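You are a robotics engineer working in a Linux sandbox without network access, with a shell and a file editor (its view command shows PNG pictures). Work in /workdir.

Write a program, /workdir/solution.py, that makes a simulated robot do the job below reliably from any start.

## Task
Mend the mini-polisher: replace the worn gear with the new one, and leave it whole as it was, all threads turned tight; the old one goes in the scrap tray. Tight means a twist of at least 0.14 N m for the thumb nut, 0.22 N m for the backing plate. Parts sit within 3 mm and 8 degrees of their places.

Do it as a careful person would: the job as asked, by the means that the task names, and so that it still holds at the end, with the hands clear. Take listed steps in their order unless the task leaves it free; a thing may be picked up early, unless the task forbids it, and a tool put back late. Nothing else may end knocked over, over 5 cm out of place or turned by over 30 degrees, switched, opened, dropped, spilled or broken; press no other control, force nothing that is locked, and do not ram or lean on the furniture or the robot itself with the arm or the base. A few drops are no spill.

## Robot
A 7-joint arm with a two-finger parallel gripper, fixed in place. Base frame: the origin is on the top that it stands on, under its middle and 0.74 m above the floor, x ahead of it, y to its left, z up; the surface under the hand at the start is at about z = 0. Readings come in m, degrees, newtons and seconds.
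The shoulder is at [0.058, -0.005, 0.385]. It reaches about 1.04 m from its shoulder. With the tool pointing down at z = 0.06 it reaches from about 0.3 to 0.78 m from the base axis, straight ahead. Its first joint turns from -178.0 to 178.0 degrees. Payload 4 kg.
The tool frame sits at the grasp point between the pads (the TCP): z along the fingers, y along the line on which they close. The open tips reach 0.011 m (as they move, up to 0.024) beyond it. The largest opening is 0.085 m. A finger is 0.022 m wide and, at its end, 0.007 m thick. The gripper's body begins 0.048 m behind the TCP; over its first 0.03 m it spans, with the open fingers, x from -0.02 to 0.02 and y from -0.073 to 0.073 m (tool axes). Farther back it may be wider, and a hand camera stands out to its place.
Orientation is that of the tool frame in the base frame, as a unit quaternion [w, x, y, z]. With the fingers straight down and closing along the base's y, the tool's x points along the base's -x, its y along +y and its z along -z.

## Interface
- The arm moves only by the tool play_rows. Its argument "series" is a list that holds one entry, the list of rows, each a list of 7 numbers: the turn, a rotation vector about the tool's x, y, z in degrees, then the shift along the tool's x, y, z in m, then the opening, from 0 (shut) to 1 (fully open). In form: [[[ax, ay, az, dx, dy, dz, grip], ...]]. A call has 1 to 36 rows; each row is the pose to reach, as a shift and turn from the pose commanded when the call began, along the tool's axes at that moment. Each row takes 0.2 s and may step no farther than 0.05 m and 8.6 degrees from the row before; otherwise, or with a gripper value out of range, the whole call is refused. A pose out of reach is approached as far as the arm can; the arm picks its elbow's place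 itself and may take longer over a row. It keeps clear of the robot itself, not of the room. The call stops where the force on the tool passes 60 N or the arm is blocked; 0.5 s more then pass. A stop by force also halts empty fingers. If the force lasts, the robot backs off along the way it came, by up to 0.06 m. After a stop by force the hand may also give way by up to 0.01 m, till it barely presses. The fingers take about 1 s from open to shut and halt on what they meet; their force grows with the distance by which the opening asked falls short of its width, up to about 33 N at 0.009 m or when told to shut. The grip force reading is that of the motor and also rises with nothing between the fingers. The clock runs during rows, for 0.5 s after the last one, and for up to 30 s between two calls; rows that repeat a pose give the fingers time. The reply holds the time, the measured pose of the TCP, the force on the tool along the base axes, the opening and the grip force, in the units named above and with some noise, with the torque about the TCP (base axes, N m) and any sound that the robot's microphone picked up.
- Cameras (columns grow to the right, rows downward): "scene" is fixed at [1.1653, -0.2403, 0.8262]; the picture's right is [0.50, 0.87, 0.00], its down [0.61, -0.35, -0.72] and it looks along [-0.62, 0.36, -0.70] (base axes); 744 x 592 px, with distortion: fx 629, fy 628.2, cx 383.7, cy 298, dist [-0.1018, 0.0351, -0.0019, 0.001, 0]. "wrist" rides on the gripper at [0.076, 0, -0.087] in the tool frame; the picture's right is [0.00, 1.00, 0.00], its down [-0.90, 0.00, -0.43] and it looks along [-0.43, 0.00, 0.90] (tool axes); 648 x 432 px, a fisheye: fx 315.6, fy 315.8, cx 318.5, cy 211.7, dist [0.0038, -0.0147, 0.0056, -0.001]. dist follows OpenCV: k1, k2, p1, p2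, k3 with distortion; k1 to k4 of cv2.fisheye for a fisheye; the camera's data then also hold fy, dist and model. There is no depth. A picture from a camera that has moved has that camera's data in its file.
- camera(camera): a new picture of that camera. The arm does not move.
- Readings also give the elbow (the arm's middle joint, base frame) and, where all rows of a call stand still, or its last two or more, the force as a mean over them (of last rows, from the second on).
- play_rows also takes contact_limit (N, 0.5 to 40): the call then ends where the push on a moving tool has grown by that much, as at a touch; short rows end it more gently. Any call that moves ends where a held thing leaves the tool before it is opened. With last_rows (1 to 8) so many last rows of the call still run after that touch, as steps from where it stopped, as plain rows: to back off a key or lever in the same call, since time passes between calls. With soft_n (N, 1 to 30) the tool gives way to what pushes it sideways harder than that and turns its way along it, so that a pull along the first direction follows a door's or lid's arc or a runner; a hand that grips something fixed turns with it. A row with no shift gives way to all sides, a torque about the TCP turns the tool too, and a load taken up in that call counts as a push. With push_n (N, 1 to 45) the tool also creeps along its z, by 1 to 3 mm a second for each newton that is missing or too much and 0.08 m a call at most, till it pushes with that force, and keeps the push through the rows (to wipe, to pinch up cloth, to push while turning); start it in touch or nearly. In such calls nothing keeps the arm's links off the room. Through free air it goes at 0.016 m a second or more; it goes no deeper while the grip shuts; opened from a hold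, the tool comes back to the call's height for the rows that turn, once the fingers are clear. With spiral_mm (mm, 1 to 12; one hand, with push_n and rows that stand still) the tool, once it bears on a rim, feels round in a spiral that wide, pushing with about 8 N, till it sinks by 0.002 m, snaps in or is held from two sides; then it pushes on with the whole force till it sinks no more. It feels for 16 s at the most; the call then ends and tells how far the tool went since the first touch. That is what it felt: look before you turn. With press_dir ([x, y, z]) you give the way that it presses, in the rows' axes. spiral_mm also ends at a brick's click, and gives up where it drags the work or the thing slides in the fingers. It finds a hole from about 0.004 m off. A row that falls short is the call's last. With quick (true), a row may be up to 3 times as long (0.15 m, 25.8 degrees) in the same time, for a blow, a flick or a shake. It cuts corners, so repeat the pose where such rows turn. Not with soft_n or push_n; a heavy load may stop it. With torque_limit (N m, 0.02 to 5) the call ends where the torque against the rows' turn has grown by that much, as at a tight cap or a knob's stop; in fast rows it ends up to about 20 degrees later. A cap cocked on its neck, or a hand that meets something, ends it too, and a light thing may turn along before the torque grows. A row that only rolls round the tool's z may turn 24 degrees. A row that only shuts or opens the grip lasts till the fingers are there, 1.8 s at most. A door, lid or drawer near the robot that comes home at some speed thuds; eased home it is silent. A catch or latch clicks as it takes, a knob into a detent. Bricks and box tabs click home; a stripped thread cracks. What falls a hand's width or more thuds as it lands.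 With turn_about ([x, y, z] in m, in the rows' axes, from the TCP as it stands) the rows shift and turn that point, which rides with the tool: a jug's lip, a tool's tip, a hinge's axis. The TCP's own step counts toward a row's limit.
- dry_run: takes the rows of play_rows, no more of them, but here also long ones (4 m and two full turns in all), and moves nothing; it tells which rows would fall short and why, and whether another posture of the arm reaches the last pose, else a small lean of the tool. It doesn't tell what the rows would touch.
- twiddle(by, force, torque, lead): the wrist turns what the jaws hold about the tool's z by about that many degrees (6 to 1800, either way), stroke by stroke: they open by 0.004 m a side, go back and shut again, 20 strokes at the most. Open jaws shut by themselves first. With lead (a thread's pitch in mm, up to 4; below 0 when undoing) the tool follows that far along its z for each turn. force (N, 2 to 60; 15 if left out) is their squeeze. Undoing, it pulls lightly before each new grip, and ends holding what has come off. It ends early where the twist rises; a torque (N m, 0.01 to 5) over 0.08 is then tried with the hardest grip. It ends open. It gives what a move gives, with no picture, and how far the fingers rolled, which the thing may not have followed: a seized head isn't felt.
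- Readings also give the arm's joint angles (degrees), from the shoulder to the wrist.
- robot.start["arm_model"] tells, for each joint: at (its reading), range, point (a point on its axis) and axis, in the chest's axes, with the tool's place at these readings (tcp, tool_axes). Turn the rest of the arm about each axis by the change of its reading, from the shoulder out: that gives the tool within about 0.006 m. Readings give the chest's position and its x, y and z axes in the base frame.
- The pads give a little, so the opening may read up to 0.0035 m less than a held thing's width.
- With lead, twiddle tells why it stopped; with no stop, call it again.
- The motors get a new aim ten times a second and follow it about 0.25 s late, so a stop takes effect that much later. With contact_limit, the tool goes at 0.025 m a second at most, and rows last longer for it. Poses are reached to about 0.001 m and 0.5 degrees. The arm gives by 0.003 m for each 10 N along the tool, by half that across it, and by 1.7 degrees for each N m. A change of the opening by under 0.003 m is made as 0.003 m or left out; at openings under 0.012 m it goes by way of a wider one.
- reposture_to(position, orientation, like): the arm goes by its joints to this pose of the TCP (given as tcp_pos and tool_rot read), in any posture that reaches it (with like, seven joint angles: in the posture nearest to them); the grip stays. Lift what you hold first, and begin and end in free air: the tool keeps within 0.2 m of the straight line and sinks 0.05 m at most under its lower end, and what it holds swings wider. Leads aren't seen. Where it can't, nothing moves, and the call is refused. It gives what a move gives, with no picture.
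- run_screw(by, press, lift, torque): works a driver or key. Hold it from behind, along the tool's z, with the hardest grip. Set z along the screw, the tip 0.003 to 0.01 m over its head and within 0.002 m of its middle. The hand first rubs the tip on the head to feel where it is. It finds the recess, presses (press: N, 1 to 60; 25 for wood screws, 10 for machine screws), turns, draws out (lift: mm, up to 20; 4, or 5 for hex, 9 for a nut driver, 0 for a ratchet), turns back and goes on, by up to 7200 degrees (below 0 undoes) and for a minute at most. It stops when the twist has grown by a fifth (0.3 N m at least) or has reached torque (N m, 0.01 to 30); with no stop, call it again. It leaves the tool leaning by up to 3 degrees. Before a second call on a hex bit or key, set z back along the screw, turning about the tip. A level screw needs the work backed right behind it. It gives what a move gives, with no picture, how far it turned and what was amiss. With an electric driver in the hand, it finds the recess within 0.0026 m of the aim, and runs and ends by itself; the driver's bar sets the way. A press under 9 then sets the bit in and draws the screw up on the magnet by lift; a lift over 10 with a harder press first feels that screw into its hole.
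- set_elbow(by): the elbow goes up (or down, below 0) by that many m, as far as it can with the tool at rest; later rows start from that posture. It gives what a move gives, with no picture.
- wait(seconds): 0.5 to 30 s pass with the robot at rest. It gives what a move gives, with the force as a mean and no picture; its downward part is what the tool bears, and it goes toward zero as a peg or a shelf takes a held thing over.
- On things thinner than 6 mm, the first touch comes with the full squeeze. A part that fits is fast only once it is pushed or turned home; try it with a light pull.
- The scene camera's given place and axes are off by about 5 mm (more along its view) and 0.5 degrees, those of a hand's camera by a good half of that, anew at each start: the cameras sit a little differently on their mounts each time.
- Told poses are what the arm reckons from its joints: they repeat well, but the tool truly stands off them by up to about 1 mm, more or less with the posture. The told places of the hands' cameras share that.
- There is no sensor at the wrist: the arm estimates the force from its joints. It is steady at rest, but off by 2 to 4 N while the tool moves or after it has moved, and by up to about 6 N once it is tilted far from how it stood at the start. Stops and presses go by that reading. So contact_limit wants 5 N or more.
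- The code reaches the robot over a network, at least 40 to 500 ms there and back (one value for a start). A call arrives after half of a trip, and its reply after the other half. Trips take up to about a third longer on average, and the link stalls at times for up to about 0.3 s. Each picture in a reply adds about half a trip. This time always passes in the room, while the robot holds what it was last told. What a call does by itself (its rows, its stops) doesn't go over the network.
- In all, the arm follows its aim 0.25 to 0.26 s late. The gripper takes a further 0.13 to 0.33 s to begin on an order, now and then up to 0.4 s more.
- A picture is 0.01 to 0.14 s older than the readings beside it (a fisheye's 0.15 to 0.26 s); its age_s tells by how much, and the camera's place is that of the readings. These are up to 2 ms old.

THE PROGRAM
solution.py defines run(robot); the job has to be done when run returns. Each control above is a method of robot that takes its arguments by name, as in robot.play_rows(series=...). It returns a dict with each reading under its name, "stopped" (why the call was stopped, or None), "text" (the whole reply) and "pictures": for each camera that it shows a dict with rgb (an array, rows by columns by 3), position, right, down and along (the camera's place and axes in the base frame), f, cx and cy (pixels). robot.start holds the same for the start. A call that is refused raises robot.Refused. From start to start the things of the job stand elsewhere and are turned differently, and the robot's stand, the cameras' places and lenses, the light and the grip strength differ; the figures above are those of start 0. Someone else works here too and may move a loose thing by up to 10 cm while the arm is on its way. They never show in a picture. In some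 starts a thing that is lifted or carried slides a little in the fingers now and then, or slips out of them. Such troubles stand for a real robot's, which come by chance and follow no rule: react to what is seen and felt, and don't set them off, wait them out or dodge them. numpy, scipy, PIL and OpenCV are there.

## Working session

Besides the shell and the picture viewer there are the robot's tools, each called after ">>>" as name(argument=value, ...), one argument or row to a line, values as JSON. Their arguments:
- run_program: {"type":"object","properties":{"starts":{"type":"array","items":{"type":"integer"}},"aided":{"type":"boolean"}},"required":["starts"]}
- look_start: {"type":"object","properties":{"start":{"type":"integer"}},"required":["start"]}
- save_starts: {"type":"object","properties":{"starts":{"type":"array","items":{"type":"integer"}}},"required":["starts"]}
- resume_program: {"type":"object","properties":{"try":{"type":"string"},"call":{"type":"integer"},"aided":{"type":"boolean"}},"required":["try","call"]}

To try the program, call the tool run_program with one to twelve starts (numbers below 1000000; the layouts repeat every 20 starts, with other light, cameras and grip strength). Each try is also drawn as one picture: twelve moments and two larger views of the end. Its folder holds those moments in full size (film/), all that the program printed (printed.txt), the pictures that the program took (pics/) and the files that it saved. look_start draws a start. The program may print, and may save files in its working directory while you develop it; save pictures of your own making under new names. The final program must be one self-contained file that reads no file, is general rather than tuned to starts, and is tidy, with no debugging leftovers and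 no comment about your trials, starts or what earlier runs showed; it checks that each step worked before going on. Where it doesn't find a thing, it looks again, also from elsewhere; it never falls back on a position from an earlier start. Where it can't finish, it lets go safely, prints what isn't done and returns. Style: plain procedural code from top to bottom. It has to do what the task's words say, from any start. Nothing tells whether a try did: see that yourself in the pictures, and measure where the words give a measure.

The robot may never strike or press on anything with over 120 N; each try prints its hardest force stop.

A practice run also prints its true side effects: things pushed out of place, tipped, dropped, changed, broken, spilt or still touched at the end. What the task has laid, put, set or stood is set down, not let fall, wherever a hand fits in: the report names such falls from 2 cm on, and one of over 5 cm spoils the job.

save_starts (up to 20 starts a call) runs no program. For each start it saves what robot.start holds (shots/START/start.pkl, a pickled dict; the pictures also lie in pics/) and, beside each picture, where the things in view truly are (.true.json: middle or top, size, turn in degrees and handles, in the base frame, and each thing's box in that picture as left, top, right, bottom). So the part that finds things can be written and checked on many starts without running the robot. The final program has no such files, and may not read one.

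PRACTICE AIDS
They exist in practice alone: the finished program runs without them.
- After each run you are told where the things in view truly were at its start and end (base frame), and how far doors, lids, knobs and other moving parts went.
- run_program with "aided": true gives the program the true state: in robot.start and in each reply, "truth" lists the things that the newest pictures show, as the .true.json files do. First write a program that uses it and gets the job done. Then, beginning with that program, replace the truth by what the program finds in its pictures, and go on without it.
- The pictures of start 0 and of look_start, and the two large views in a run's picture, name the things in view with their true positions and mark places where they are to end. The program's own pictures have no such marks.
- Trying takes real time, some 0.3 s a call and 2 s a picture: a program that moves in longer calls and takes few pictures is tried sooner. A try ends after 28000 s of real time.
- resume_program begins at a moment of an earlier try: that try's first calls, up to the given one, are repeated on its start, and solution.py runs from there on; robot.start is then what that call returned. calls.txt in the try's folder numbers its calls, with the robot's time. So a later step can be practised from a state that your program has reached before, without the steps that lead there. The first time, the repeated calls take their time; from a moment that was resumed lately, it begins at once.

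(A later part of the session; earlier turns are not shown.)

```bash
cd /workdir && ls runs/052_start321; grep -n -E "POSE|RIGHT|spot new|SLIP|TRUTH|truth|T " runs/052_start321/log.txt | tail -120 | cut -c1-230
```

```text
0004_locate_polisher.pkl
0007_survey.pkl
0011_survey.pkl
0015_survey.pkl
0019_survey.pkl
0024_look_at.pkl
0027_look_at.pkl
0030_look_at.pkl
0032_locate_tray.pkl
0037_look_at.pkl
0054_look_at.pkl
0083_look_at.pkl
0099_look_at.pkl
0123_look_at.pkl
0171_look_at.pkl
0219_look_at.pkl
0235_look_at.pkl
0262_look_at.pkl
0271_scrap.pkl
0274_scrap.pkl
0281_lies_in_tray.pkl
0285_look_at.pkl
0290_grip_upright.pkl
0295_see_in_hand.pkl
0302_look_at.pkl
0306_look_at.pkl
0311_grip_upright.pkl
0319_look_at.pkl
0325_grip_upright.pkl
0330_look_at.pkl
0333_look_at.pkl
0336_look_at.pkl
0339_look_at.pkl
0343_look_at.pkl
0347_look_at.pkl
0376_look_at.pkl
0380_look_at.pkl
0386_grip_upright.pkl
0395_look_at.pkl
0398_look_at.pkl
0401_look_at.pkl
0404_look_at.pkl
0408_look_at.pkl
0412_look_at.pkl
0435_look_at.pkl
0439_look_at.pkl
0445_grip_upright.pkl
0450_look_at.pkl
0453_look_at.pkl
0456_look_at.pkl
0459_look_at.pkl
0463_look_at.pkl
0467_look_at.pkl
0491_look_at.pkl
0495_look_at.pkl
0501_grip_upright.pkl
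0510_look_at.pkl
0513_look_at.pkl
0516_look_at.pkl
0519_look_at.pkl
0523_look_at.pkl
0526_look_at.pkl
0532_grip_upright.pkl
0537_look_at.pkl
0540_look_at.pkl
0543_look_at.pkl
0546_look_at.pkl
0550_look_at.pkl
0553_look_at.pkl
0559_grip_upright.pkl
0564_look_at.pkl
0567_look_at.pkl
0570_look_at.pkl
0573_look_at.pkl
0577_look_at.pkl
0580_look_at.pkl
0585_look_at.pkl
0590_grip_upright.pkl
0599_look_at.pkl
0602_look_at.pkl
0605_look_at.pkl
0608_look_at.pkl
0612_look_at.pkl
0615_look_at.pkl
0621_grip_upright.pkl
0626_look_at.pkl
0629_look_at.pkl
0632_look_at.pkl
0635_look_at.pkl
0639_look_at.pkl
0642_look_at.pkl
0647_grip_upright.pkl
0651_look_at.pkl
0654_look_at.pkl
0657_look_at.pkl
0660_look_at.pkl
0664_look_at.pkl
0667_look_at.pkl
0672_look_at.pkl
0676_look_at.pkl
0682_grip_upright.pkl
0686_look_at.pkl
0689_look_at.pkl
0692_look_at.pkl
0695_look_at.pkl
0699_look_at.pkl
0702_look_at.pkl
0708_grip_upright.pkl
0713_look_at.pkl
0716_look_at.pkl
0719_look_at.pkl
0722_look_at.pkl
0726_look_at.pkl
0729_run.pkl
calls.txt
film
film.png
log.txt
pics
printed.txt
solution.py
state00.pk
state01.pk
state02.pk
state03.pk
state04.pk
state05.pk
state06.pk
state07.pk
state08.pk
state09.pk
state10.pk
25:   T new gear [0.584, 0.441, 0.011] yaw -116.0 tilt 0 [0.0, 0.022]
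26:spot new gear [([0.3594, 0.2474], 0.36, 0.38)]
27:   T new gear [0.584, 0.441, 0.011] yaw -116.0 tilt 0 [0.0, 0.022]
28:spot new gear [([0.5836, 0.4385], 0.52, 0.44), ([0.3606, 0.2313], 0.4, 0.31), ([0.5762, 0.4248], 0.35, 0.35)]
30:   T new gear [0.584, 0.441, 0.011] yaw -116.0 tilt 0 [0.0, 0.022]
31:spot new gear [([0.3537, 0.1709], 0.39, 0.33), ([0.354, 0.3075], 0.36, 0.35)]
32:   T new gear [0.584, 0.441, 0.011] yaw -116.0 tilt 0 [0.0, 0.022]
33:spot new gear [([0.3905, 0.2709], 0.32, 0.42)]
34:   T new gear [0.584, 0.441, 0.011] yaw -116.0 tilt 0 [0.0, 0.022]
35:spot new gear [([0.4276, 0.1712], 0.35, 0.45), ([0.4279, 0.3078], 0.33, 0.42)]
36:   T new gear [0.584, 0.441, 0.011] yaw -116.0 tilt 0 [0.0, 0.022]
37:spot new gear [([0.3906, 0.208], 0.31, 0.45)]
40:   T new gear [0.584, 0.441, 0.011] yaw -116.0 tilt 0 [0.0, 0.022]
41:spot new gear [([0.5837, 0.4404], 0.83, 0.86)]
44:   T scrap tray [0.755, 0.31, 0.004] yaw 0.0 tilt None None
45:   T scrap tray [0.755, 0.31, 0.015] yaw 0.0 tilt 0 [0.0, 0.03]
303:   T worn gear [0.74, 0.305, 0.015] yaw 27.0 tilt 0 [0.004, 0.026]
309:   T new gear [0.584, 0.441, 0.011] yaw -116.0 tilt 0 [0.0, 0.022]
310:spot new gear [([0.5839, 0.4406], 0.82, 0.91)]
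317:   T new gear [0.584, 0.441, 0.011] yaw -116.0 tilt 0 [0.0, 0.022]
318:spot new gear [([0.5845, 0.4406], 0.69, 0.84)]
324:   T new gear [0.584, 0.441, 0.011] yaw -116.0 tilt 0 [0.0, 0.022]
329:SLIPPED new gear
334:   T new gear [0.587, 0.449, 0.011] yaw 98.0 tilt 180 [0.0, 0.022]
335:spot new gear [([0.5879, 0.4478], 0.49, 0.48)]
346:   T new gear [0.587, 0.449, 0.011] yaw 98.0 tilt 180 [0.0, 0.022]
347:spot new gear [([0.5884, 0.4476], 0.45, 0.45)]
356:   T new gear [0.588, 0.449, 0.011] yaw 98.0 tilt 180 [0.0, 0.022]
357:spot new gear [([0.5882, 0.4486], 0.5, 0.48)]
365:   T new gear [0.588, 0.449, 0.011] yaw 98.0 tilt 180 [0.0, 0.022]
366:spot new gear [([0.5886, 0.4482], 0.49, 0.41)]
378:   T new gear [0.588, 0.449, 0.011] yaw 98.0 tilt 180 [0.0, 0.022]
379:POSE new gear [0.5882 0.4478 0.0185] tilt 167 dir 153 lift 0.0055 score 0.4494
394:RIGHT pose [0.58, 0.452, 0.032, -26.533, 55.0] cost [np.float64(35.0)]
404:RIGHT pose [0.686, -0.0, 0.032, -118.792, -48.0] cost [np.float64(17.8)]
411:RIGHT released at tilt 64.354 [0.6939 0.0134]
419:   T new gear [0.714, 0.054, 0.011] yaw 9.0 tilt 180 [0.0, 0.022]
420:spot new gear [([0.713, 0.0534], 0.49, 0.45)]
432:   T new gear [0.714, 0.054, 0.011] yaw 9.0 tilt 180 [0.0, 0.022]
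433:spot new gear [([0.7135, 0.0535], 0.51, 0.42)]
449:   T new gear [0.715, 0.054, 0.011] yaw 9.0 tilt 180 [0.0, 0.022]
450:POSE new gear [0.7135 0.0535 0.0154] tilt 164 dir -178 lift 0.002 score 0.3629
459:RIGHT pose [0.708, 0.046, 0.03, -132.978, -50.0] cost [np.float64(22.0)]
468:RIGHT pose [0.645, -0.044, 0.033, -65.658, 52.0] cost [np.float64(19.3)]
475:RIGHT released at tilt 67.0336 [ 0.6519 -0.0586]
483:   T new gear [0.676, -0.091, 0.011] yaw 89.0 tilt 180 [0.0, 0.022]
484:spot new gear [([0.6754, -0.0915], 0.49, 0.49)]
496:   T new gear [0.676, -0.091, 0.011] yaw 89.0 tilt 180 [0.0, 0.022]
497:spot new gear [([0.6757, -0.0908], 0.49, 0.34)]
509:   T new gear [0.676, -0.091, 0.011] yaw 89.0 tilt 180 [0.0, 0.022]
510:POSE new gear [ 0.6746 -0.0915  0.0128] tilt 169 dir -179 lift 0.0 score 0.4655
520:RIGHT pose [0.673, -0.08, 0.025, -73.776, 62.0] cost [np.float64(19.9)]
529:RIGHT pose [0.728, 0.009, 0.034, -87.996, -40.0] cost [np.float64(24.1)]
536:RIGHT released at tilt 75.443 [0.7279 0.0234]
544:   T new gear [0.728, 0.057, 0.011] yaw 70.0 tilt 180 [0.0, 0.022]
545:spot new gear [([0.7281, 0.0565], 0.49, 0.47)]
557:   T new gear [0.728, 0.057, 0.011] yaw 70.0 tilt 180 [0.0, 0.022]
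558:spot new gear [([0.7282, 0.0565], 0.53, 0.43)]
574:   T new gear [0.729, 0.057, 0.011] yaw 70.0 tilt 180 [0.0, 0.022]
575:POSE new gear [0.7274 0.0565 0.0144] tilt 168 dir 180 lift 0.0015 score 0.3097
581:   T new gear [0.729, 0.057, 0.011] yaw 70.0 tilt 180 [0.0, 0.022]
582:spot new gear [([0.7284, 0.0569], 0.48, 0.47), ([0.6069, 0.0765], 0.32, 0.29)]
590:   T new gear [0.729, 0.057, 0.011] yaw 70.0 tilt 180 [0.0, 0.022]
591:spot new gear [([0.7289, 0.0564], 0.44, 0.44)]
602:   T new gear [0.729, 0.057, 0.011] yaw 70.0 tilt 180 [0.0, 0.022]
603:POSE new gear [0.7276 0.0569 0.0144] tilt 168 dir 180 lift 0.0015 score 0.3041
609:   T new gear [0.729, 0.057, 0.011] yaw 70.0 tilt 180 [0.0, 0.022]
610:spot new gear [([0.7282, 0.0567], 0.49, 0.48), ([0.6069, 0.0758], 0.3, 0.25)]
618:   T new gear [0.729, 0.057, 0.011] yaw 70.0 tilt 180 [0.0, 0.022]
619:spot new gear [([0.7289, 0.0567], 0.43, 0.45)]
630:   T new gear [0.729, 0.057, 0.011] yaw 70.0 tilt 180 [0.0, 0.022]
631:POSE new gear [0.7282 0.0567 0.0159] tilt 168 dir 180 lift 0.003 score 0.3184
637:   T new gear [0.729, 0.057, 0.011] yaw 70.0 tilt 180 [0.0, 0.022]
638:spot new gear [([0.7282, 0.0567], 0.48, 0.39)]
644:   T new gear [0.729, 0.057, 0.011] yaw 70.0 tilt 180 [0.0, 0.022]
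645:spot new gear [([0.7289, 0.0575], 0.5, 0.48), ([0.6055, 0.0771], 0.3, 0.49)]
652:   T new gear [0.729, 0.057, 0.011] yaw 70.0 tilt 180 [0.0, 0.022]
653:spot new gear [([0.7287, 0.0568], 0.5, 0.44)]
669:   T new gear [0.73, 0.058, 0.011] yaw 70.0 tilt 180 [0.0, 0.022]
670:POSE new gear [0.7295 0.0568 0.0144] tilt 172 dir -154 lift 0.002 score 0.3007
676:   T new gear [0.73, 0.058, 0.011] yaw 70.0 tilt 180 [0.0, 0.022]
677:spot new gear [([0.7299, 0.0573], 0.49, 0.44)]
685:   T new gear [0.73, 0.058, 0.011] yaw 70.0 tilt 180 [0.0, 0.022]
686:spot new gear [([0.7301, 0.0567], 0.44, 0.47)]
697:   T new gear [0.73, 0.058, 0.011] yaw 70.0 tilt 180 [0.0, 0.022]
698:POSE new gear [0.7299 0.0573 0.0144] tilt 172 dir 172 lift 0.002 score 0.3095
704:   T new gear [0.73, 0.058, 0.011] yaw 70.0 tilt 180 [0.0, 0.022]
705:spot new gear [([0.7299, 0.0571], 0.49, 0.46)]
712:   T new gear [0.73, 0.058, 0.011] yaw 70.0 tilt 180 [0.0, 0.022]
713:spot new gear [([0.7303, 0.0567], 0.44, 0.46)]
723:   T new gear [0.73, 0.058, 0.011] yaw 70.0 tilt 180 [0.0, 0.022]
724:POSE new gear [0.7299 0.0571 0.0157] tilt 170 dir 133 lift 0.003 score 0.2923
730:   T new gear [0.73, 0.058, 0.011] yaw 70.0 tilt 180 [0.0, 0.022]
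731:spot new gear [([0.7299, 0.057], 0.48, 0.39)]
737:   T new gear [0.73, 0.058, 0.011] yaw 70.0 tilt 180 [0.0, 0.022]
738:spot new gear [([0.73, 0.0572], 0.5, 0.39), ([0.6055, 0.0764], 0.3, 0.42)]
743:   T new gear [0.73, 0.058, 0.011] yaw 70.0 tilt 180 [0.0, 0.022]
744:spot new gear [([0.7296, 0.057], 0.5, 0.42)]
752:   T new gear [0.73, 0.058, 0.011] yaw 70.0 tilt 180 [0.0, 0.022]
753:spot new gear [([0.7303, 0.0568], 0.45, 0.46)]
763:   T new gear [0.73, 0.058, 0.011] yaw 70.0 tilt 180 [0.0, 0.022]
764:POSE new gear [0.7304 0.0562 0.0167] tilt 176 dir -156 lift 0.005 score 0.2868
770:   T new gear [0.73, 0.058, 0.011] yaw 70.0 tilt 180 [0.0, 0.022]
771:spot new gear [([0.7299, 0.0569], 0.48, 0.44)]
779:   T new gear [0.73, 0.058, 0.011] yaw 70.0 tilt 180 [0.0, 0.022]
780:spot new gear [([0.7302, 0.0572], 0.44, 0.47)]
791:   T new gear [0.73, 0.058, 0.011] yaw 70.0 tilt 180 [0.0, 0.022]
792:POSE new gear [0.7299 0.0569 0.0159] tilt 172 dir -155 lift 0.0035 score 0.3163
798:   T new gear [0.73, 0.058, 0.011] yaw 70.0 tilt 180 [0.0, 0.022]
799:   T ball bearing [0.58, 0.014, 0.005] yaw 90.0 tilt 0 [0.0, 0.009]
800:   T gear cover [0.474, -0.066, 0.012] yaw 110.0 tilt 0 [0.0, 0.024]
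801:   T grease seal [0.422, -0.012, 0.004] yaw 0.0 tilt 0 [0.0, 0.008]
802:   T dust collar [0.546, 0.072, 0.006] yaw 0.0 tilt 0 [0.0, 0.012]
803:   T foam pad [0.389, 0.061, 0.011] yaw 0.0 tilt 0 [0.0, 0.022]
804:   T thumb nut [0.521, 0.01, 0.013] yaw -152.0 tilt 0 [0.0, 0.026]
805:   T thumb nut [0.606, 0.076, 0.013] yaw -169.0 tilt 0 [0.0, 0.026]
806:   T backing plate [0.474, 0.062, 0.012] yaw 91.0 tilt 0 [0.0, 0.023]
807:   T worn gear [0.74, 0.305, 0.015] yaw 27.0 tilt 0 [0.004, 0.026]
808:   T scrap tray [0.755, 0.31, 0.004] yaw 0.0 tilt None None
809:   T scrap tray [0.755, 0.31, 0.015] yaw 0.0 tilt 0 [0.0, 0.03]
```

```bash
cd /workdir && cat src/g_work.py src/d_arm.py
```

```text
# ---------------------------------------------------------------- work on the polisher

def working_heading(part, post, undoing):
    if part.pitch:
        return outward(post) + (-STROKE if undoing else STROKE) / 2
    return job.heading + 90 * job.side if part is COVER else job.heading


def feel_on_post(part):
    """Touch the part from above with a fingertip either side of its post; gives the height of its foot, or None."""
    post, post_top = post_of(part)
    opening = 14 * MM
    seated = part.seat + part.height + tip_reach(opening)
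    above = seated + post_top - part.seat + 5 * MM
    travel(post, arm.heading if part.pitch else job.heading, opening=opening, height=above)
    move([*post, above], hold=2)
    excess = descend(seated, beyond=5 * MM, step=4 * MM)
    log('feel', part.name, excess * 1000)  # DBG
    return part.seat + excess if excess > -3.5 * MM else None


def holds_on_thread(post):
    """Pull lightly on the gripped part; tells whether its thread holds it, and if so slackens the pull again."""
    start, commanded = tcp()[2], arm.place.copy()
    shove(post, 6 * MM)
    if tcp()[2] - start > 4.3 * MM:
        return False
    move(commanded, free=False)
    return True


def unscrew(part, foot):
    """Undo the gripped part stroke by stroke until it comes away in the hand."""
    post, _ = post_of(part)
    for _ in range(18):
        rise = np.clip(part.seat + part.thread + 0.5 * MM - foot, 0, part.pitch * STROKE / 360)
        roll(-STROKE, -rise)
        foot += rise
        if foot > part.seat + part.thread - 0.3 * MM and not holds_on_thread(post):
            return
        jaws(part.width + 8 * MM)
        roll(arm.heading - outward(post) + STROKE / 2)
        if not grip(part, part.width):
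            raise Slipped
    raise Trouble(f'the {part.name} does not come off its thread')


def wring(post, height):
    """Work a gripped push-fit part along the spindle, twisting it to and fro, until the TCP is at that height."""
    sense, idle = np.sign(height - tcp()[2]), 0
    shove(post, sense * 5 * MM)
    while sense * (height - tcp()[2]) > 0.8 * MM and idle < 3:
        before, lag = tcp()[2], abs(arm.place[2] - tcp()[2])
        roll(90 if arm.heading > outward(post) else -90, -sense * np.clip(11 * MM - lag, 0, 5 * MM))
        idle = idle + 1 if sense * (tcp()[2] - before) < 0.4 * MM else 0
    move([*post, tcp()[2]], free=False)
    return idle < 3


def grip_on_post(part, foot):
    """Grip a part that sits squarely on its post with its foot at that height; tells whether it does."""
    post, post_top = post_of(part)
    if foot > (post_top - 0.5 * MM if part.push_fit else part.seat + part.thread + 2.5 * MM):
        return False
    reach = tip_reach(part.squeeze or part.width)
    travel(post, working_heading(part, post, True), opening=part.width + (14 if part.squeeze else 10) * MM)
    move([*post, foot + part.height + reach + 6 * MM])
    return descend(foot + part.grasp + reach, beyond=0, step=4 * MM) < 3 * MM and grip(part, part.width)


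def pluck(part, place, foot, tips):
    """Lift a part that lies askew on the polisher, with the fingers brought down wide open to the height `tips`."""
    jaws(max(part.width, arm.reply['grip_width']) + 10 * MM)
    travel(place, job.heading + 90 * job.side, opening=FULL_OPENING, height=foot + part.height + 0.04)
    if descend(tips + tip_reach(part.width), beyond=0, step=4 * MM) > 3 * MM:
        move(arm.place + [0, 0, tip_reach(0) - tip_reach(FULL_OPENING)], free=False)
    log('PLUCK', part.name, foot)  # DBG
    if not grip(part) or arm.reply['grip_width'] < 12 * MM:
        raise Slipped
    take_hold(part, np.array([*place, foot]), doubt=part.span / 3)
    if not move(arm.place + [0, 0, 0.06], step=0.01, contact_limit=35):
        let_go()
        raise Slipped


def dislodge(part):
    """If the part has come to lie on top of the polisher's head, move it to the bench; tells whether it was there."""
    pictures = [look_at(on_polisher(along, across * job.side), height=0.22)
                for along, across in ((0, 0), (0.07, 0), (0, 0.09), (-0.06, 0))]
    pose, level = spot_raised(pictures, part, job.spindle)
    waist = waist_of(part, pose) + [0, 0, level]
    truth(part.name[-6:]); log('LODGED', part.name, waist, pose.score, round(tilt_of(pose.turn)))  # DBG
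    if pose.score < 0.45 or any(length(waist[:2] - stud) < 0.008 for stud in stud_places(job.spindle, job.heading)):
        return False
    survey_parking()
    with suppress(Slipped):
        pluck(part, waist[:2], level + pose.lift, waist[2] - 5 * MM)
        park()
    return True


def take_off(part, foot):
    """Lift the part whose foot is at that height off its spindle or stud."""
    post, post_top = post_of(part)
    if not grip_on_post(part, foot):
        pluck(part, post, foot, max(foot - 4 * MM, part.seat + part.grasp))
        return
    grasp = part.grasp + tip_reach(part.squeeze or part.width)
    if part.pitch:
        unscrew(part, foot)
        foot = tcp()[2] - grasp
    take_hold(part, np.array([*post, foot]))
    if part.push_fit and not wring(post, post_top + grasp + 2 * MM):
        let_go()
        raise Slipped
    move([*post, max(post_top + grasp + 0.014, arm.place[2])], step=0.01)


def remove(part):
    """Take a part off the polisher and put it by; if it gets away, find it and take it again."""
    job.places[part.name] = post_of(part)[0]
    for attempt in range(8):
        try:
            foot = feel_on_post(part) if attempt else part.seat
            if foot is None:
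                pick_up(part)
            else:
                take_off(part, foot)
            job.stack_top = max(SPINDLE_TOP, part.seat)
            scrap() if part is WORN_GEAR else park()
            return
        except Slipped:
            log('SLIPPED', part.name)  # DBG
            job.places[part.name] = tcp()[:2]
            jaws(part.width + 10 * MM)
    raise Trouble(f'the {part.name} keeps slipping from the fingers')


def bring_over(part):
    """Carry the part just picked up to above its post; tells whether it still sits in the hand as it was gripped."""
    post, post_top = post_of(part)
    if job.hold.lean and part.pitch:
        return False
    gripped = None if part.squeeze else see_in_hand()
    heading = working_heading(part, post, False)
    if part is COVER:
        heading -= job.hold.ears
    travel(tcp_for([*post, 0], heading), heading, job.hold.lean)
    move(tcp_for([*post, post_top + 6 * MM], arm.heading))
    if part.squeeze:
        return True
    now = see_in_hand()
    return gripped is not None and now is not None and length(now - gripped) < 1.6 * MM


def lower_onto_post(part):
    """Lower the held part over its post, feeling around for it if need be; tells whether it went on."""
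    post, post_top = post_of(part)
    rest = post_top - 1.7 * MM if part.push_fit else part.seat + part.thread
    heading, start = arm.heading, post_top + 3 * MM
    nudges = [np.zeros(2)] + [size * unit(angle) for size, count in ((1.1 * MM, 6), (2.2 * MM, 8))
                              for angle in heading + np.arange(count) * 360 / count]
    for index, nudge in enumerate(nudges):
        turn = (0, 1.5, -1.5)[index % 3] if part is COVER else 0
        move(tcp_for([*(post + nudge), start], heading + turn), heading + turn, free=False)
        excess = descend(tcp_for([*post, rest], heading)[2], step=(2 if rest > post_top - 0.015 else 3) * MM)
        log('lowered', part.name, index, excess * 1000)  # DBG
        if excess < (1.4 if part.push_fit else 2.5) * MM or part.squeeze:
            return True
        start = rest + excess + 2.5 * MM
        move(arm.place + [0, 0, 2.5 * MM], free=False)
    return False


def start_thread(part):
    """Turn the held part on its post under light pressure until the thread has it."""
    post, _ = post_of(part)
    move(arm.place - [0, 0, 1 * MM], free=False)
    for stroke in range(3):
        if stroke:
            move([*arm.place[:2], tcp()[2] + 1.5 * MM], free=False)
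            roll(-STROKE)
            move(arm.place - [0, 0, 3.5 * MM], free=False)
        roll(STROKE, part.pitch * STROKE / 360)
        move([*arm.place[:2], tcp()[2]], free=False)
        if holds_on_thread(post):
            return True
        descend(arm.place[2] - 6 * MM)
    return False


def twisted_tight(part):
    """Let the wrist try the twist that the part is to have; tells whether the part stood up to it."""
    arm.reply = arm.robot.twiddle(by=60, force=30, torque=part.twist, lead=part.pitch / MM)
    show(arm.reply)  # DBG
    arm.opening = arm.reply['grip_width']
    arm.heading = outward(arm.place) + arm.reply['joint angles'][6]
    resync()
    return 'rose' in (arm.reply['stopped'] or '')


def screw_home(part):
    """Run a started part down its thread and tighten it."""
    post, _ = post_of(part)
    lowest = part.seat + part.grasp + tip_reach(part.width)
    turned = STROKE
    for _ in range(16):
        move([*post, arm.place[2]], opening=part.width + 8 * MM, hold=3, free=False)
        roll(arm.heading - outward(post) - STROKE / 2)
        jaws(0)
        start = arm.heading
        sink = np.clip(arm.place[2] - lowest, 0, part.pitch * STROKE / 360)
        free_run = roll(STROKE, sink, torque_limit=part.twist * (0.9 if part.stud else 0.7))
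        turned += start - arm.heading
        log('turned', turned)  # DBG
        if not free_run or turned > 360 * part.thread / part.pitch + STROKE:
            jaws(part.width + 8 * MM)
            if twisted_tight(part):
                return True
    return False


def press_home(part):
    """With the fingertips resting on a push-fit part, press it down until it is seated."""
    post, _ = post_of(part)
    seated = part.seat + part.height + tip_reach(arm.opening)
    for _ in range(24):
        shove(post, -5 * MM)
        if lift_force() > (25 if tcp()[2] < seated + 1.2 * MM else 48):
            break
    move([*post, tcp()[2]], free=False)
    return part.seat + tcp()[2] - seated


def put_on(part):
    """Get the held part onto its post and let go of it there; tells whether that worked."""
    if not (bring_over(part) and lower_onto_post(part)):
        return False
    if part.pitch and not start_thread(part):
        return False
    if part.push_fit:
        wring(tcp()[:2], tcp_for([*job.spindle, part.seat + 1 * MM], arm.heading)[2])
    job.places.pop(part.name)
    end_hold()
    if part.pitch and not screw_home(part):
        raise Trouble(f'the {part.name} does not come tight')
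    jaws(part.width + (14 if part.squeeze else 10) * MM)
    return True


def sits_centred(part):
    """Tells whether a picture from straight above shows the part on the spindle's axis."""
    travel(job.spindle - 0.076 * unit(job.heading), job.heading, height=0.22)
    found = find_upright(look(), part, job.spindle, 0.02, part.seat)
    truth(part.name)  # DBG
    log('centred', [(np.round((f.place - job.spindle) * 1000, 2).tolist(), round(f.score, 2), round(f.agreed, 2)) for f in found])  # DBG
    return bool(found) and length(found[0].place - job.spindle) < 2.3 * MM


def install(part):
    """Fetch a part, fit it and check that it is home; if it is not, take it off and start over."""
    on_post = False
    for _ in range(10):
        try:
            fitted = False
            if not on_post:
                pick_up(part)
                fitted = put_on(part)
                if not fitted:
                    log('NOT ON', part.name)  # DBG
                    park()
                    continue
            job.stack_top = max(SPINDLE_TOP, part.seat + part.height)
            foot, on_post = feel_on_post(part), False
            if foot is None:
                continue
            if part.push_fit:
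                foot = press_home(part)
            log('foot', part.name, (foot - part.seat) * 1000)  # DBG
            in_order = fitted or not (part.pitch or part is COVER)
            if foot < part.seat + 2 * MM and in_order and (part is not PAD or sits_centred(part)):
                job.places.pop(part.name, None)
                return
            take_off(part, foot)
            park()
        except Slipped:
            log('SLIPPED', part.name)  # DBG
            job.places[part.name] = tcp()[:2]
            on_post = length(tcp()[:2] - post_of(part)[0]) < 0.04
            jaws(part.width + 10 * MM)
    raise Trouble(f'the {part.name} cannot be fitted')


# ---------------------------------------------------------------- arm

def axes_of(quaternion):
    return Rotation.from_quat(np.roll(quaternion, -1)).as_matrix()


def tool_axes(heading, lean=0.0):
    """Fingers down with the camera's side toward the heading; a lean swings the fingertips toward that side."""
    return Rotation.from_euler('ZY', [heading, -lean], degrees=True).as_matrix() @ np.diag([1.0, -1.0, -1.0])


def tip_reach(width):
    """How far the fingertips reach beyond the TCP at that opening."""
    link = 0.05715
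    sine = 0.6428 - (FULL_OPENING - width) / 2 / link
    return 0.011 + link * (math.sqrt(1 - sine * sine) - 0.766)


def outward(place):
    """The heading that points away from the robot at that place; the wrist is in mid-range there."""
    return bearing_of(np.asarray(place)[:2] - BASE_AXIS)


def tcp():
    return np.array(arm.reply['tcp_pos'])


def lift_force():
    return arm.reply.get('mean force', arm.reply['force'])[2]


def resync():
    """Take the measured pose as the commanded one."""
    arm.place, arm.axes, arm.samples = tcp(), axes_of(arm.reply['tool_rot']), 1
    arm.heading += wrap(bearing_of([-arm.axes[1, 1], arm.axes[0, 1]]) - arm.heading)
    arm.lean = bearing_of([-arm.axes[2, 2], arm.axes[2, 0]])


def between_fingers(part, width=None):
    """Tells whether the fingers, closed on the part, have it; where a width is given, whether they have it there."""
    if part.squeeze:
        return arm.reply['grip_force'] > 0.6
    if width is None:
        return arm.reply['grip_width'] > 4 * MM
    return width - 4 * MM < arm.reply['grip_width'] < width + 3 * MM


def grip(part, width=None):
    """Close the fingers on a part; tells whether they have it. Foam of unknown width is squeezed bit by bit."""
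    for _ in range(2 if part.squeeze else 1):  # foam needs a moment to settle
        jaws(part.squeeze)
    while width is None and arm.opening > 0.014 and arm.reply['grip_force'] < 2.5:
        jaws(arm.opening - 7 * MM)
    return between_fingers(part, width)


def row_to(pose):
    """The turn and shift that lead from the commanded pose to another: x, y, z, heading and lean."""
    return [*Rotation.from_matrix(arm.axes.T @ tool_axes(*pose[3:])).as_rotvec(degrees=True),
            *(pose[:3] - arm.place) @ arm.axes]


def series_of(rows):
    return [[[*map(float, row), min(1.0, arm.opening / FULL_OPENING)] for row in rows]]


def can_follow(route):
    """Tells whether the arm could go through these poses from where it is."""
    route = np.vstack([[*arm.place, arm.heading, arm.lean], route])
    poses = [start + (end - start) * share for start, end in zip(route, route[1:]) for share in (0.25, 0.5, 0.75, 1)]
    DBG.n += 1  # DBG
    text = arm.robot.dry_run(series=series_of(map(row_to, poses)))['text']
    log('dry', route[-1], text[:130])  # DBG
    return 'every row is in reach' in text


def play(rows, **options):
    """Play rows at the present opening; tells whether they ran to their end."""
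    arm.reply = arm.robot.play_rows(series=series_of(rows), **options)
    show(arm.reply)  # DBG
    if job.hold and ('left the tool' in (arm.reply['stopped'] or '') or not between_fingers(job.hold.part)):
        resync()
        end_hold()
        raise Slipped
    return not arm.reply['stopped'] and 'out of reach' not in arm.reply['text']


def move(place=None, heading=None, lean=None, opening=None, step=0.04, hold=0, free=True, **options):
    """Go straight to a pose; tells whether it was reached. In free air the readings trim the commanded pose."""
    start = np.array([*arm.place, arm.heading, arm.lean])
    goal = np.array([*(arm.place if place is None else place), arm.heading if heading is None else heading,
                     arm.lean if lean is None else lean])
    if opening is not None:
        arm.opening = opening
    way = goal - start
    count = max(1, math.ceil(length(way[:3]) / step), math.ceil(np.abs(way[3:]).sum() / 7.5))
    for first in range(0, count, 22):
        poses = [start + way * (i + 1) / count for i in range(first, min(count, first + 22))]
        rows = [row_to(pose) for pose in poses]
        if not play(rows + rows[-1:] * hold, **options):
            if arm.reply['stopped'] and length(way[3:]) < 1 < length(way[:3]) / MM:
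                along = way[:3] / length(way[:3])
                arm.place = arm.place + along * ((tcp() - arm.place) @ along)
            else:
                resync()
            return False
        arm.place, arm.heading, arm.lean = poses[-1][:3], poses[-1][3], poses[-1][4]
        arm.axes = tool_axes(arm.heading, arm.lean)
        if free and length(way[:3]) > 5 * MM:
            arm.samples += 1
            gain = max(1 / arm.samples, 0.1)
            turn = Rotation.from_matrix(arm.axes.T @ axes_of(arm.reply['tool_rot'])).as_rotvec()
            arm.place = arm.place + gain * (tcp() - arm.place)
            arm.axes = arm.axes @ Rotation.from_rotvec(gain * turn).as_matrix()
    return True


def jaws(opening):
    arm.opening = opening
    if not play([[0] * 6]):
        resync()


def roll(degrees, sink=0.0, **options):
    """Turn about the upright tool, clockwise seen from above, and sink meanwhile; tells whether it got there."""
    count = max(1, math.ceil(abs(degrees) / 22))
    done = play([[0, 0, degrees * i / count, 0, 0, sink * i / count] for i in range(1, count + 1)], **options)
    share = 1.0
    if not done:
        middle = arm.heading - degrees / 2
        now = axes_of(arm.reply['tool_rot'])
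        share = 0.5 - wrap(bearing_of(now[:, 0]) - middle) / degrees
    arm.place = arm.place - [0, 0, sink * share]
    arm.heading -= degrees * share
    arm.axes = arm.axes @ Rotation.from_euler('z', degrees * share, degrees=True).as_matrix()
    return done


def descend(height, beyond=5 * MM, step=2 * MM):
    """Go down gently to meet something with the TCP at about that height; gives how far above it the hand stands."""
    for _ in range(6):
        if move([*arm.place[:2], height - beyond], step=step, free=False, contact_limit=6):
            break
        stopped_at = tcp()[2]
        if stopped_at < height + 1.5 * MM:
            break
        move(arm.place - [0, 0, 2.5 * MM], hold=2, free=False)
        if stopped_at - tcp()[2] < 1.2 * MM:
            move([*arm.place[:2], tcp()[2]], free=False)
            break
    return tcp()[2] - height


def shove(axis, rise):
    """Push or pull one step along an upright axis, allowing for the way the loaded arm bends outward."""
    load = tcp()[2] - arm.place[2] - rise / 2
    return move([*(axis - 0.42 * load * unit(outward(axis))), arm.place[2] + rise], hold=2, free=False)


def look(camera='wrist'):
    """A picture, taken once the arm has come to rest."""
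    arm.reply = arm.robot.wait(seconds=0.5)
    DBG.n += 1  # DBG
    reply = arm.robot.camera(camera=camera)
    keep(reply, camera)  # DBG
    return reply['pictures'][camera]


def unwind():
    """Raise the hand and bring the arm into the posture from which the wrist can roll far both ways."""
    direction = outward(arm.place)
    place = [*map(float, BASE_AXIS + 0.42 * unit(direction)), 0.45]
    move([*arm.place[:2], max(arm.place[2], SWING_HEIGHT)])
    move(place, lean=0)
    for turn in (0, 90, -90):
        orientation = np.roll(Rotation.from_matrix(tool_axes(direction + turn)).as_quat(), 1)
        try:
            arm.reply = arm.robot.reposture_to(position=place, orientation=orientation.tolist(),
                                               like=[direction, 20, 0, 85, 0, 80, turn])
        except arm.robot.Refused as refusal:
            log('refused', refusal)  # DBG
            continue
        show(arm.reply)  # DBG
        log(arm.reply['joint angles'])  # DBG
        arm.heading = direction + turn
        resync()
        return


def wake(robot):
    """Take over the arm as it stands."""
    arm.robot, arm.reply, arm.opening = robot, robot.start, FULL_OPENING
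    joints = robot.start['joint angles']
    arm.heading = outward(tcp()) + joints[6]
    resync()
    if min(joints[1], joints[3], joints[5]) < 0 or max(abs(joints[2]), abs(joints[4])) > 90:
        unwind()
```

```bash
cd /workdir && cat src/c_see.py; cat dev/drop.py dev/mk2.py /tmp/b2.py dev/lib.py src/dbg.py
```

```text
# ---------------------------------------------------------------- finding things in pictures

def circle_points(centre, radii, count=48):
    """Points on level circles about a centre, by radius and angle, and the outward direction for each angle."""
    angles = np.linspace(0, 2 * np.pi, count, endpoint=False)
    spokes = np.column_stack([np.cos(angles), np.sin(angles), np.zeros(count)])
    return np.asarray(centre) + np.multiply.outer(radii, spokes), spokes[:, :2]


def edge_grain(view):
    """The edges in a map as complex numbers: the angle is twice their direction, the size nears 1 for a clear edge."""
    smooth = cv2.GaussianBlur(np.sqrt(view), (0, 0), 0.8)
    slope = cv2.Sobel(smooth, -1, 1, 0) + 1j * cv2.Sobel(smooth, -1, 0, 1)
    grain = (slope ** 2).sum(2)
    return grain / (np.abs(grain) + 4)


def roundness(view, radii, cell):
    """For each cell of a map, how well the edges around it run along circles of these radii, from -1 to 1."""
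    grain, scores = edge_grain(view), []
    for radius in radii:
        ring = disc(radius / cell + 0.7, radius / cell - 0.7)
        steps = np.arange(len(ring)) - len(ring) // 2
        twice = 2 * np.arctan2(steps[:, None], steps)
        scores.append(cv2.filter2D(grain.real, -1, ring * np.cos(twice))
                      + cv2.filter2D(grain.imag, -1, ring * np.sin(twice)))
    return np.mean(scores, 0)


def fit_circles(picture, centre, radii):
    """Refine the centre of concentric level circles from their edges; also gives the share of edges that agree."""
    image = cv2.GaussianBlur(picture['rgb'].astype(np.float32), (0, 0), 0.5)
    centre, agreed = np.array(centre, float), 0.0
    for span in (1.6 * MM, 1.1 * MM, 0.9 * MM):
        offsets = np.linspace(-span, span, 25)
        rows, gaps, weights = [], [], []
        for index, radius in enumerate(radii):
            inner, spokes = circle_points(centre, radius + offsets - 0.4 * MM)
            outer, _ = circle_points(centre, radius + offsets + 0.4 * MM)
            contrast = np.linalg.norm(sample(image, project(picture, outer)) - sample(image, project(picture, inner)),
                                      axis=2)
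            best = contrast.argmax(0)
            rows.append(np.hstack([spokes, np.tile(np.eye(len(radii))[index], (len(spokes), 1))]))
            gaps.append(offsets[best])
            weights.append(ramp(contrast.max(0), 4, 30) * (best > 0) * (best < len(offsets) - 1))
        rows, gaps, weights = np.vstack(rows), np.concatenate(gaps), np.concatenate(weights)
        misfit = np.zeros(len(gaps))
        for _ in range(6):
            trust = weights / (1 + (misfit / (0.25 * MM)) ** 2)
            change = np.linalg.solve(rows.T * trust @ rows + 0.05 * np.eye(rows.shape[1]), rows.T * trust @ gaps)
            misfit = gaps - rows @ change
        centre[:2] += change[:2]
        agreed = float(np.mean((weights > 0.2) & (np.abs(misfit) < 0.4 * MM)))
    return centre, agreed


def find_upright(picture, part, near, within, foot=0.0, by_colour=True):
    """The places of upright parts of that kind within some distance of `near`, with scores, the likeliest first."""
    cell = 0.8 * MM
    top = foot + part.height
    view, places = plan_view(picture, near, top, within + 0.03, cell)
    score = roundness(view, part.edges, cell) * (np.linalg.norm(places - near, axis=2) <= within)
    if by_colour:
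        inner, outer, tint = part.face
        score *= cv2.filter2D(colour(view, tint), -1, disc(outer / cell, inner / cell - 0.5))
    found = []
    for peak in peaks(score, 3, 0.012 / cell):
        if score[peak] > 0.3:
            centre, agreed = fit_circles(picture, [*places[peak], top], part.edges)
            found.append(SimpleNamespace(place=centre[:2], score=float(score[peak]), agreed=agreed))
    return found


def find_ears(picture, place, foot, expected):
    """The direction of the cover's ear that is nearest to the expected one, from the holes in its ears, or None."""
    cell = 0.6 * MM
    view, _ = plan_view(picture, place, foot + EAR_HEIGHT, STUD_OFFSET + 0.012, cell)
    directions = expected + np.arange(-90, 90, 1.0)
    spokes = np.array([unit(direction) for direction in directions]) * STUD_OFFSET / cell
    score = sample(roundness(view, [4 * MM], cell), len(view) // 2 + np.stack([spokes, -spokes]))
    best = np.argmax(score.sum(0) + score.max(0))
    if score[:, best].max() < 0.55:
        return None
    side = 1 if score[0, best] >= score[1, best] else -1
    hole = [*(place + side * STUD_OFFSET * unit(directions[best])), foot + EAR_HEIGHT]
    hole, _ = fit_circles(picture, hole, [4 * MM])
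    return expected + wrap(bearing_of(side * (hole[:2] - place)) - expected)


def find_tray(picture):
    """The middle of the red scrap tray, or None."""
    cell = 3 * MM
    red = (colour(picture['rgb'], 'red') > 0.6).astype(np.uint8)
    body = [[*on_polisher(x, y), z] for x in np.linspace(0.03, 0.275, 6) for y in (-0.036, 0.036) for z in (0.02, 0.1)]
    cv2.fillConvexPoly(red, cv2.convexHull(project(picture, body).astype(np.int32)), 0)
    view, places = plan_view({**picture, 'rgb': red}, job.spindle, TRAY_RIM, 0.6, cell)
    count, labels = cv2.connectedComponents(cv2.morphologyEx((view > 0.5).astype(np.uint8), cv2.MORPH_OPEN,
                                                             np.ones((5, 5))))
    best = (0.5, None)
    for label in range(1, count):
        inside = places[labels == label].astype(np.float32)
        middle, sides, _ = cv2.minAreaRect(inside)
        sizes = np.array([len(inside) * cell ** 2, sides[0] * sides[1]]) / TRAY_AREA
        merit = np.minimum(sizes, 1 / np.maximum(sizes, 1e-6)).min()
        if merit > best[0] and min(sides) > 0.085:
            best = (merit, np.array(middle))
    return best[1]


def bench_room(picture, centre, half):
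    """A map of how far each place on the bench is from anything that is not bare top or mat, and its cells' x, y."""
    cell = 2 * MM
    view, places = plan_view(picture, centre, 0.0, half, cell)
    view = cv2.GaussianBlur(view, (0, 0), 0.9)
    edges = cv2.morphologyEx(np.log(view + 40), cv2.MORPH_GRADIENT, np.ones((3, 3))).max(2) > 0.11
    grey = (view.max(2) < 1.25 * view.min(2)) & (view.min(2) > 70)
    mat = (colour(view, 'blue') > 0.5) & (view[..., 2] > 55)
    bare = np.pad((grey | mat) & ~edges, 1).astype(np.uint8)
    return cv2.distanceTransform(bare, cv2.DIST_L2, 5)[1:-1, 1:-1] * cell, places


def stud_places(spindle, heading):
    return [spindle + side * STUD_OFFSET * unit(heading + 90) for side in (-1, 1)]


def fit_polisher(pictures, spindle, heading):
    """Fit the spindle's place, the polisher's heading and the camera's mounting error to the nuts in the pictures."""
    top = LEFT_NUT.seat + LEFT_NUT.height
    mount_spread = np.array([3 * MM] * 3 + [0.006] * 3)
    for within in (0.016, 0.005):
        sightings = []
        for picture in pictures:
            for index, stud in enumerate(stud_places(spindle, heading)):
                for nut in find_upright(picture, LEFT_NUT, stud, within, LEFT_NUT.seat)[:1]:
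                    if nut.score > 0.5 and nut.agreed > 0.6:
                        sightings.append((picture, index, project(picture, [*nut.place, top])))
        if len(sightings) < 6:
            return None

        def misfit(values):
            studs = stud_places(values[:2], values[2])
            pixels = [project(picture, [*studs[index], top], values[3:]) - seen for picture, index, seen in sightings]
            return np.concatenate([*pixels, 0.3 * values[3:] / mount_spread])

        fit = least_squares(misfit, [*spindle, heading, *job.mount], x_scale=[MM, MM, 1, *mount_spread],
                            loss='soft_l1', f_scale=0.7)
        spindle, heading, job.mount = fit.x[:2], fit.x[2], fit.x[3:]
        log('calib', len(sightings), fit.x[:3], fit.x[3:] * 1000, 'rms', float(np.sqrt(np.mean(fit.fun[:-6] ** 2))))  # DBG
    return (spindle, heading) if np.median(np.abs(fit.fun[:-6])) < 1.0 else None


_take_off, _bring_over = take_off, bring_over
RNG = SimpleNamespace(g=None, left={})
def drop(part, phase):
    key = (part.name, phase)
    if RNG.g is None:
        RNG.g = np.random.default_rng(int(abs(job.mount).sum() * 1e7))
    RNG.left.setdefault(key, 1)
    if RNG.left[key] <= 0 or not job.hold or job.hold.doubt or RNG.g.random() < SKIP:
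        RNG.left[key] = 0
        return
    RNG.left[key] -= 1
    post, top = post_of(part)
    if RNG.g.random() < 0.65:
        off = RNG.g.uniform(0, 0.006) * unit(RNG.g.uniform(0, 360))
    else:
        off = RNG.g.uniform(0.006, 0.04) * unit(job.heading + 90 * job.side + RNG.g.uniform(-50, 50))
    foot = max(job.stack_top if phase == 'on' else max(SPINDLE_TOP, part.seat), top) + 0.014
    move(tcp_for([*post, foot], arm.heading))
    move(tcp_for([*(post + off), foot], arm.heading))
    let_go()
    arm.robot.wait(seconds=1.5)
    look()
    T = [t for t in DBG.truth if t['name'] in part.name]
    if part.stud:
        T = [t for t in T if all(length(np.array(t['centre'][:2]) - q) > 0.004 for n, q in job.places.items() if n != part.name and 'nut' in n)]
    def rel(t):
        d = np.array(t['centre'][:2]) - job.spindle
        return [round(1000 * float(d @ unit(job.heading))), round(1000 * float(d @ unit(job.heading + 90))), round(1000 * t['centre'][2])], t.get('tilt')
    log('DROP', phase, part.name, 'off', round(length(off) * 1000), '->', [rel(t) for t in T])
    raise Slipped
def take_off(part, foot):
    _take_off(part, foot)
    drop(part, 'off')
def bring_over(part):
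    ok = _bring_over(part)
    if ok: drop(part, 'on')
    return ok
SKIP = 0.3
"""python3 dev/mk2.py body.py RUN:STATE:CALL ... : harness that picks its job state by the robot's clock"""
import sys,base64,subprocess
body=sys.argv[1]; table={}
for spec in sys.argv[2:]:
    run,idx,call=spec.split(':')
    t=float(open(f'/workdir/runs/{run}/calls.txt').read().split('\n')[int(call)-1].split()[1])
    table[t]=(int(idx),base64.b64encode(open(f'/workdir/runs/{run}/state{int(idx):02d}.pk','rb').read()).decode())
open('/tmp/harness.py','w').write(f'''
TABLE={table!r}
def restore(robot):
    import base64
    idx, blob = TABLE[min(TABLE, key=lambda t: abs(t - robot.start['clock']))]
    s = pickle.loads(base64.b64decode(blob))
    vars(job).update(s['job']); job.hold = None
    vars(arm).update(s['arm']); arm.robot, arm.reply = robot, robot.start
    arm.heading = outward(tcp()) + robot.start['joint angles'][6]; resync(); arm.samples = 5
    arm.opening = robot.start['grip_width']
    return idx
'''+open(body).read())
subprocess.run(['python3','/workdir/dev/build.py','/tmp/harness.py'])
def run(robot):
    idx = restore(robot)
    part = TAKING_APART[idx - 1]; DBG.part = part.name
    job.places[part.name] = tcp()[:2]
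    job.stack_top = max(SPINDLE_TOP, part.seat + part.height)
    try:
        for attempt in range(5):
            try:
                foot = feel_on_post(part)
                if foot is None:
                    pick_up(part)
                else:
                    take_off(part, foot)
                job.stack_top = max(SPINDLE_TOP, part.seat)
                scrap() if part is WORN_GEAR else park()
                break
            except Slipped:
                log('SLIPPED', part.name)
                job.places[part.name] = tcp()[:2]
                jaws(part.width + 10 * MM)
        if part is PLATE:
            pick_up(part); park()
        print('done')
    except Trouble as t:
        print('Stopped', t)
    withdraw()
    look('scene'); truth('')
import sys, pickle, time, glob; sys.path.insert(0,'/workdir/dev')
exec(''.join(open(n).read() for n in sorted(glob.glob('/workdir/src/[a-z]_*.py'))))
np.set_printoptions(precision=4,suppress=True,linewidth=170)
def log(*a): print(*[np.round(x, 4) if isinstance(x, (np.ndarray, float, np.floating)) else x for x in a])
def truth(*a): pass
job.mount=np.zeros(6); job.places={}; job.hold=None
from pk import sheet
def L(f): return pickle.load(open(f,'rb'))
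def use(f):
    d=L(f); job.mount=d['mount']; vars(job).update(d['job']); return d
def tilt_of(turn):
    return math.degrees(math.acos(np.clip(turn[2, 2], -1, 1)))


import pickle, time as _time
from PIL import Image
LOG = open('log.txt', 'a')
DBG = SimpleNamespace(n=0, t0=_time.process_time())
def log(*a):
    print(*[np.round(x, 4) if isinstance(x, (np.ndarray, float, np.floating)) else x for x in a], file=LOG); LOG.flush()
def show(r):
    import sys
    f = sys._getframe(2); names = []
    while f and len(names) < 3 and f.f_code.co_name != 'run':
        names.append(f.f_code.co_name); f = f.f_back
    DBG.n += 1
    R = axes_of(r['tool_rot'])
    log('#%d' % DBG.n, '<'.join(names), 't', r['clock'], 'p', r['tcp_pos'], 'a %.1f' % math.degrees(math.atan2(R[0,1], -R[1,1])), 'F', r.get('mean force', r['force']), 'Tz', r['wrist_torque'][2], 'w', r['grip_width'], 'gf', r['grip_force'], 'J', [round(r['joint angles'][i]) for i in (0, 2, 6)], (r['stopped'] or '')[:110])
    extra=[l for l in r['text'].split('\n') if not l.startswith(('clock','tcp_pos','tool_rot','force:','wrist_torque','grip_width','grip_force','joint angles','elbow','chest','joints allow','mean force','stopped in row'))]
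    if extra: log('    |', ' / '.join(extra)[:400])
def keep(r, cam):
    import sys
    DBG.n += 1
    name = '%04d_%s' % (DBG.n, sys._getframe(2).f_code.co_name)
    pickle.dump(dict(picture=r['pictures'][cam], truth=r.get('truth'), mount=job.mount.copy(), reply={k: v for k, v in arm.reply.items() if k not in ('pictures', 'truth')}, part=getattr(DBG, 'part', None), job={k: v for k, v in vars(job).items() if k in ('spindle', 'heading')}), open(name + '.pkl', 'wb'))
    DBG.truth = r.get('truth') or []
    log('#%d' % DBG.n, 'PIC', name, cam)
def truth(name):
    for t in getattr(DBG, 'truth', []):
        if name in t['name']: log('   T', t['name'], t.get('centre', t.get('top')), 'yaw', t['yaw'], 'tilt', t.get('tilt'), t.get('foot_top_z'))


def dump(index):
    pickle.dump(dict(n=DBG.n, job={k: v for k, v in vars(job).items() if k != 'hold'}, arm={k: v for k, v in vars(arm).items() if k not in ('robot', 'reply')}), open('state%02d.pk' % index, 'wb'))


def tilt_of(turn):
    return math.degrees(math.acos(np.clip(turn[2, 2], -1, 1)))
```

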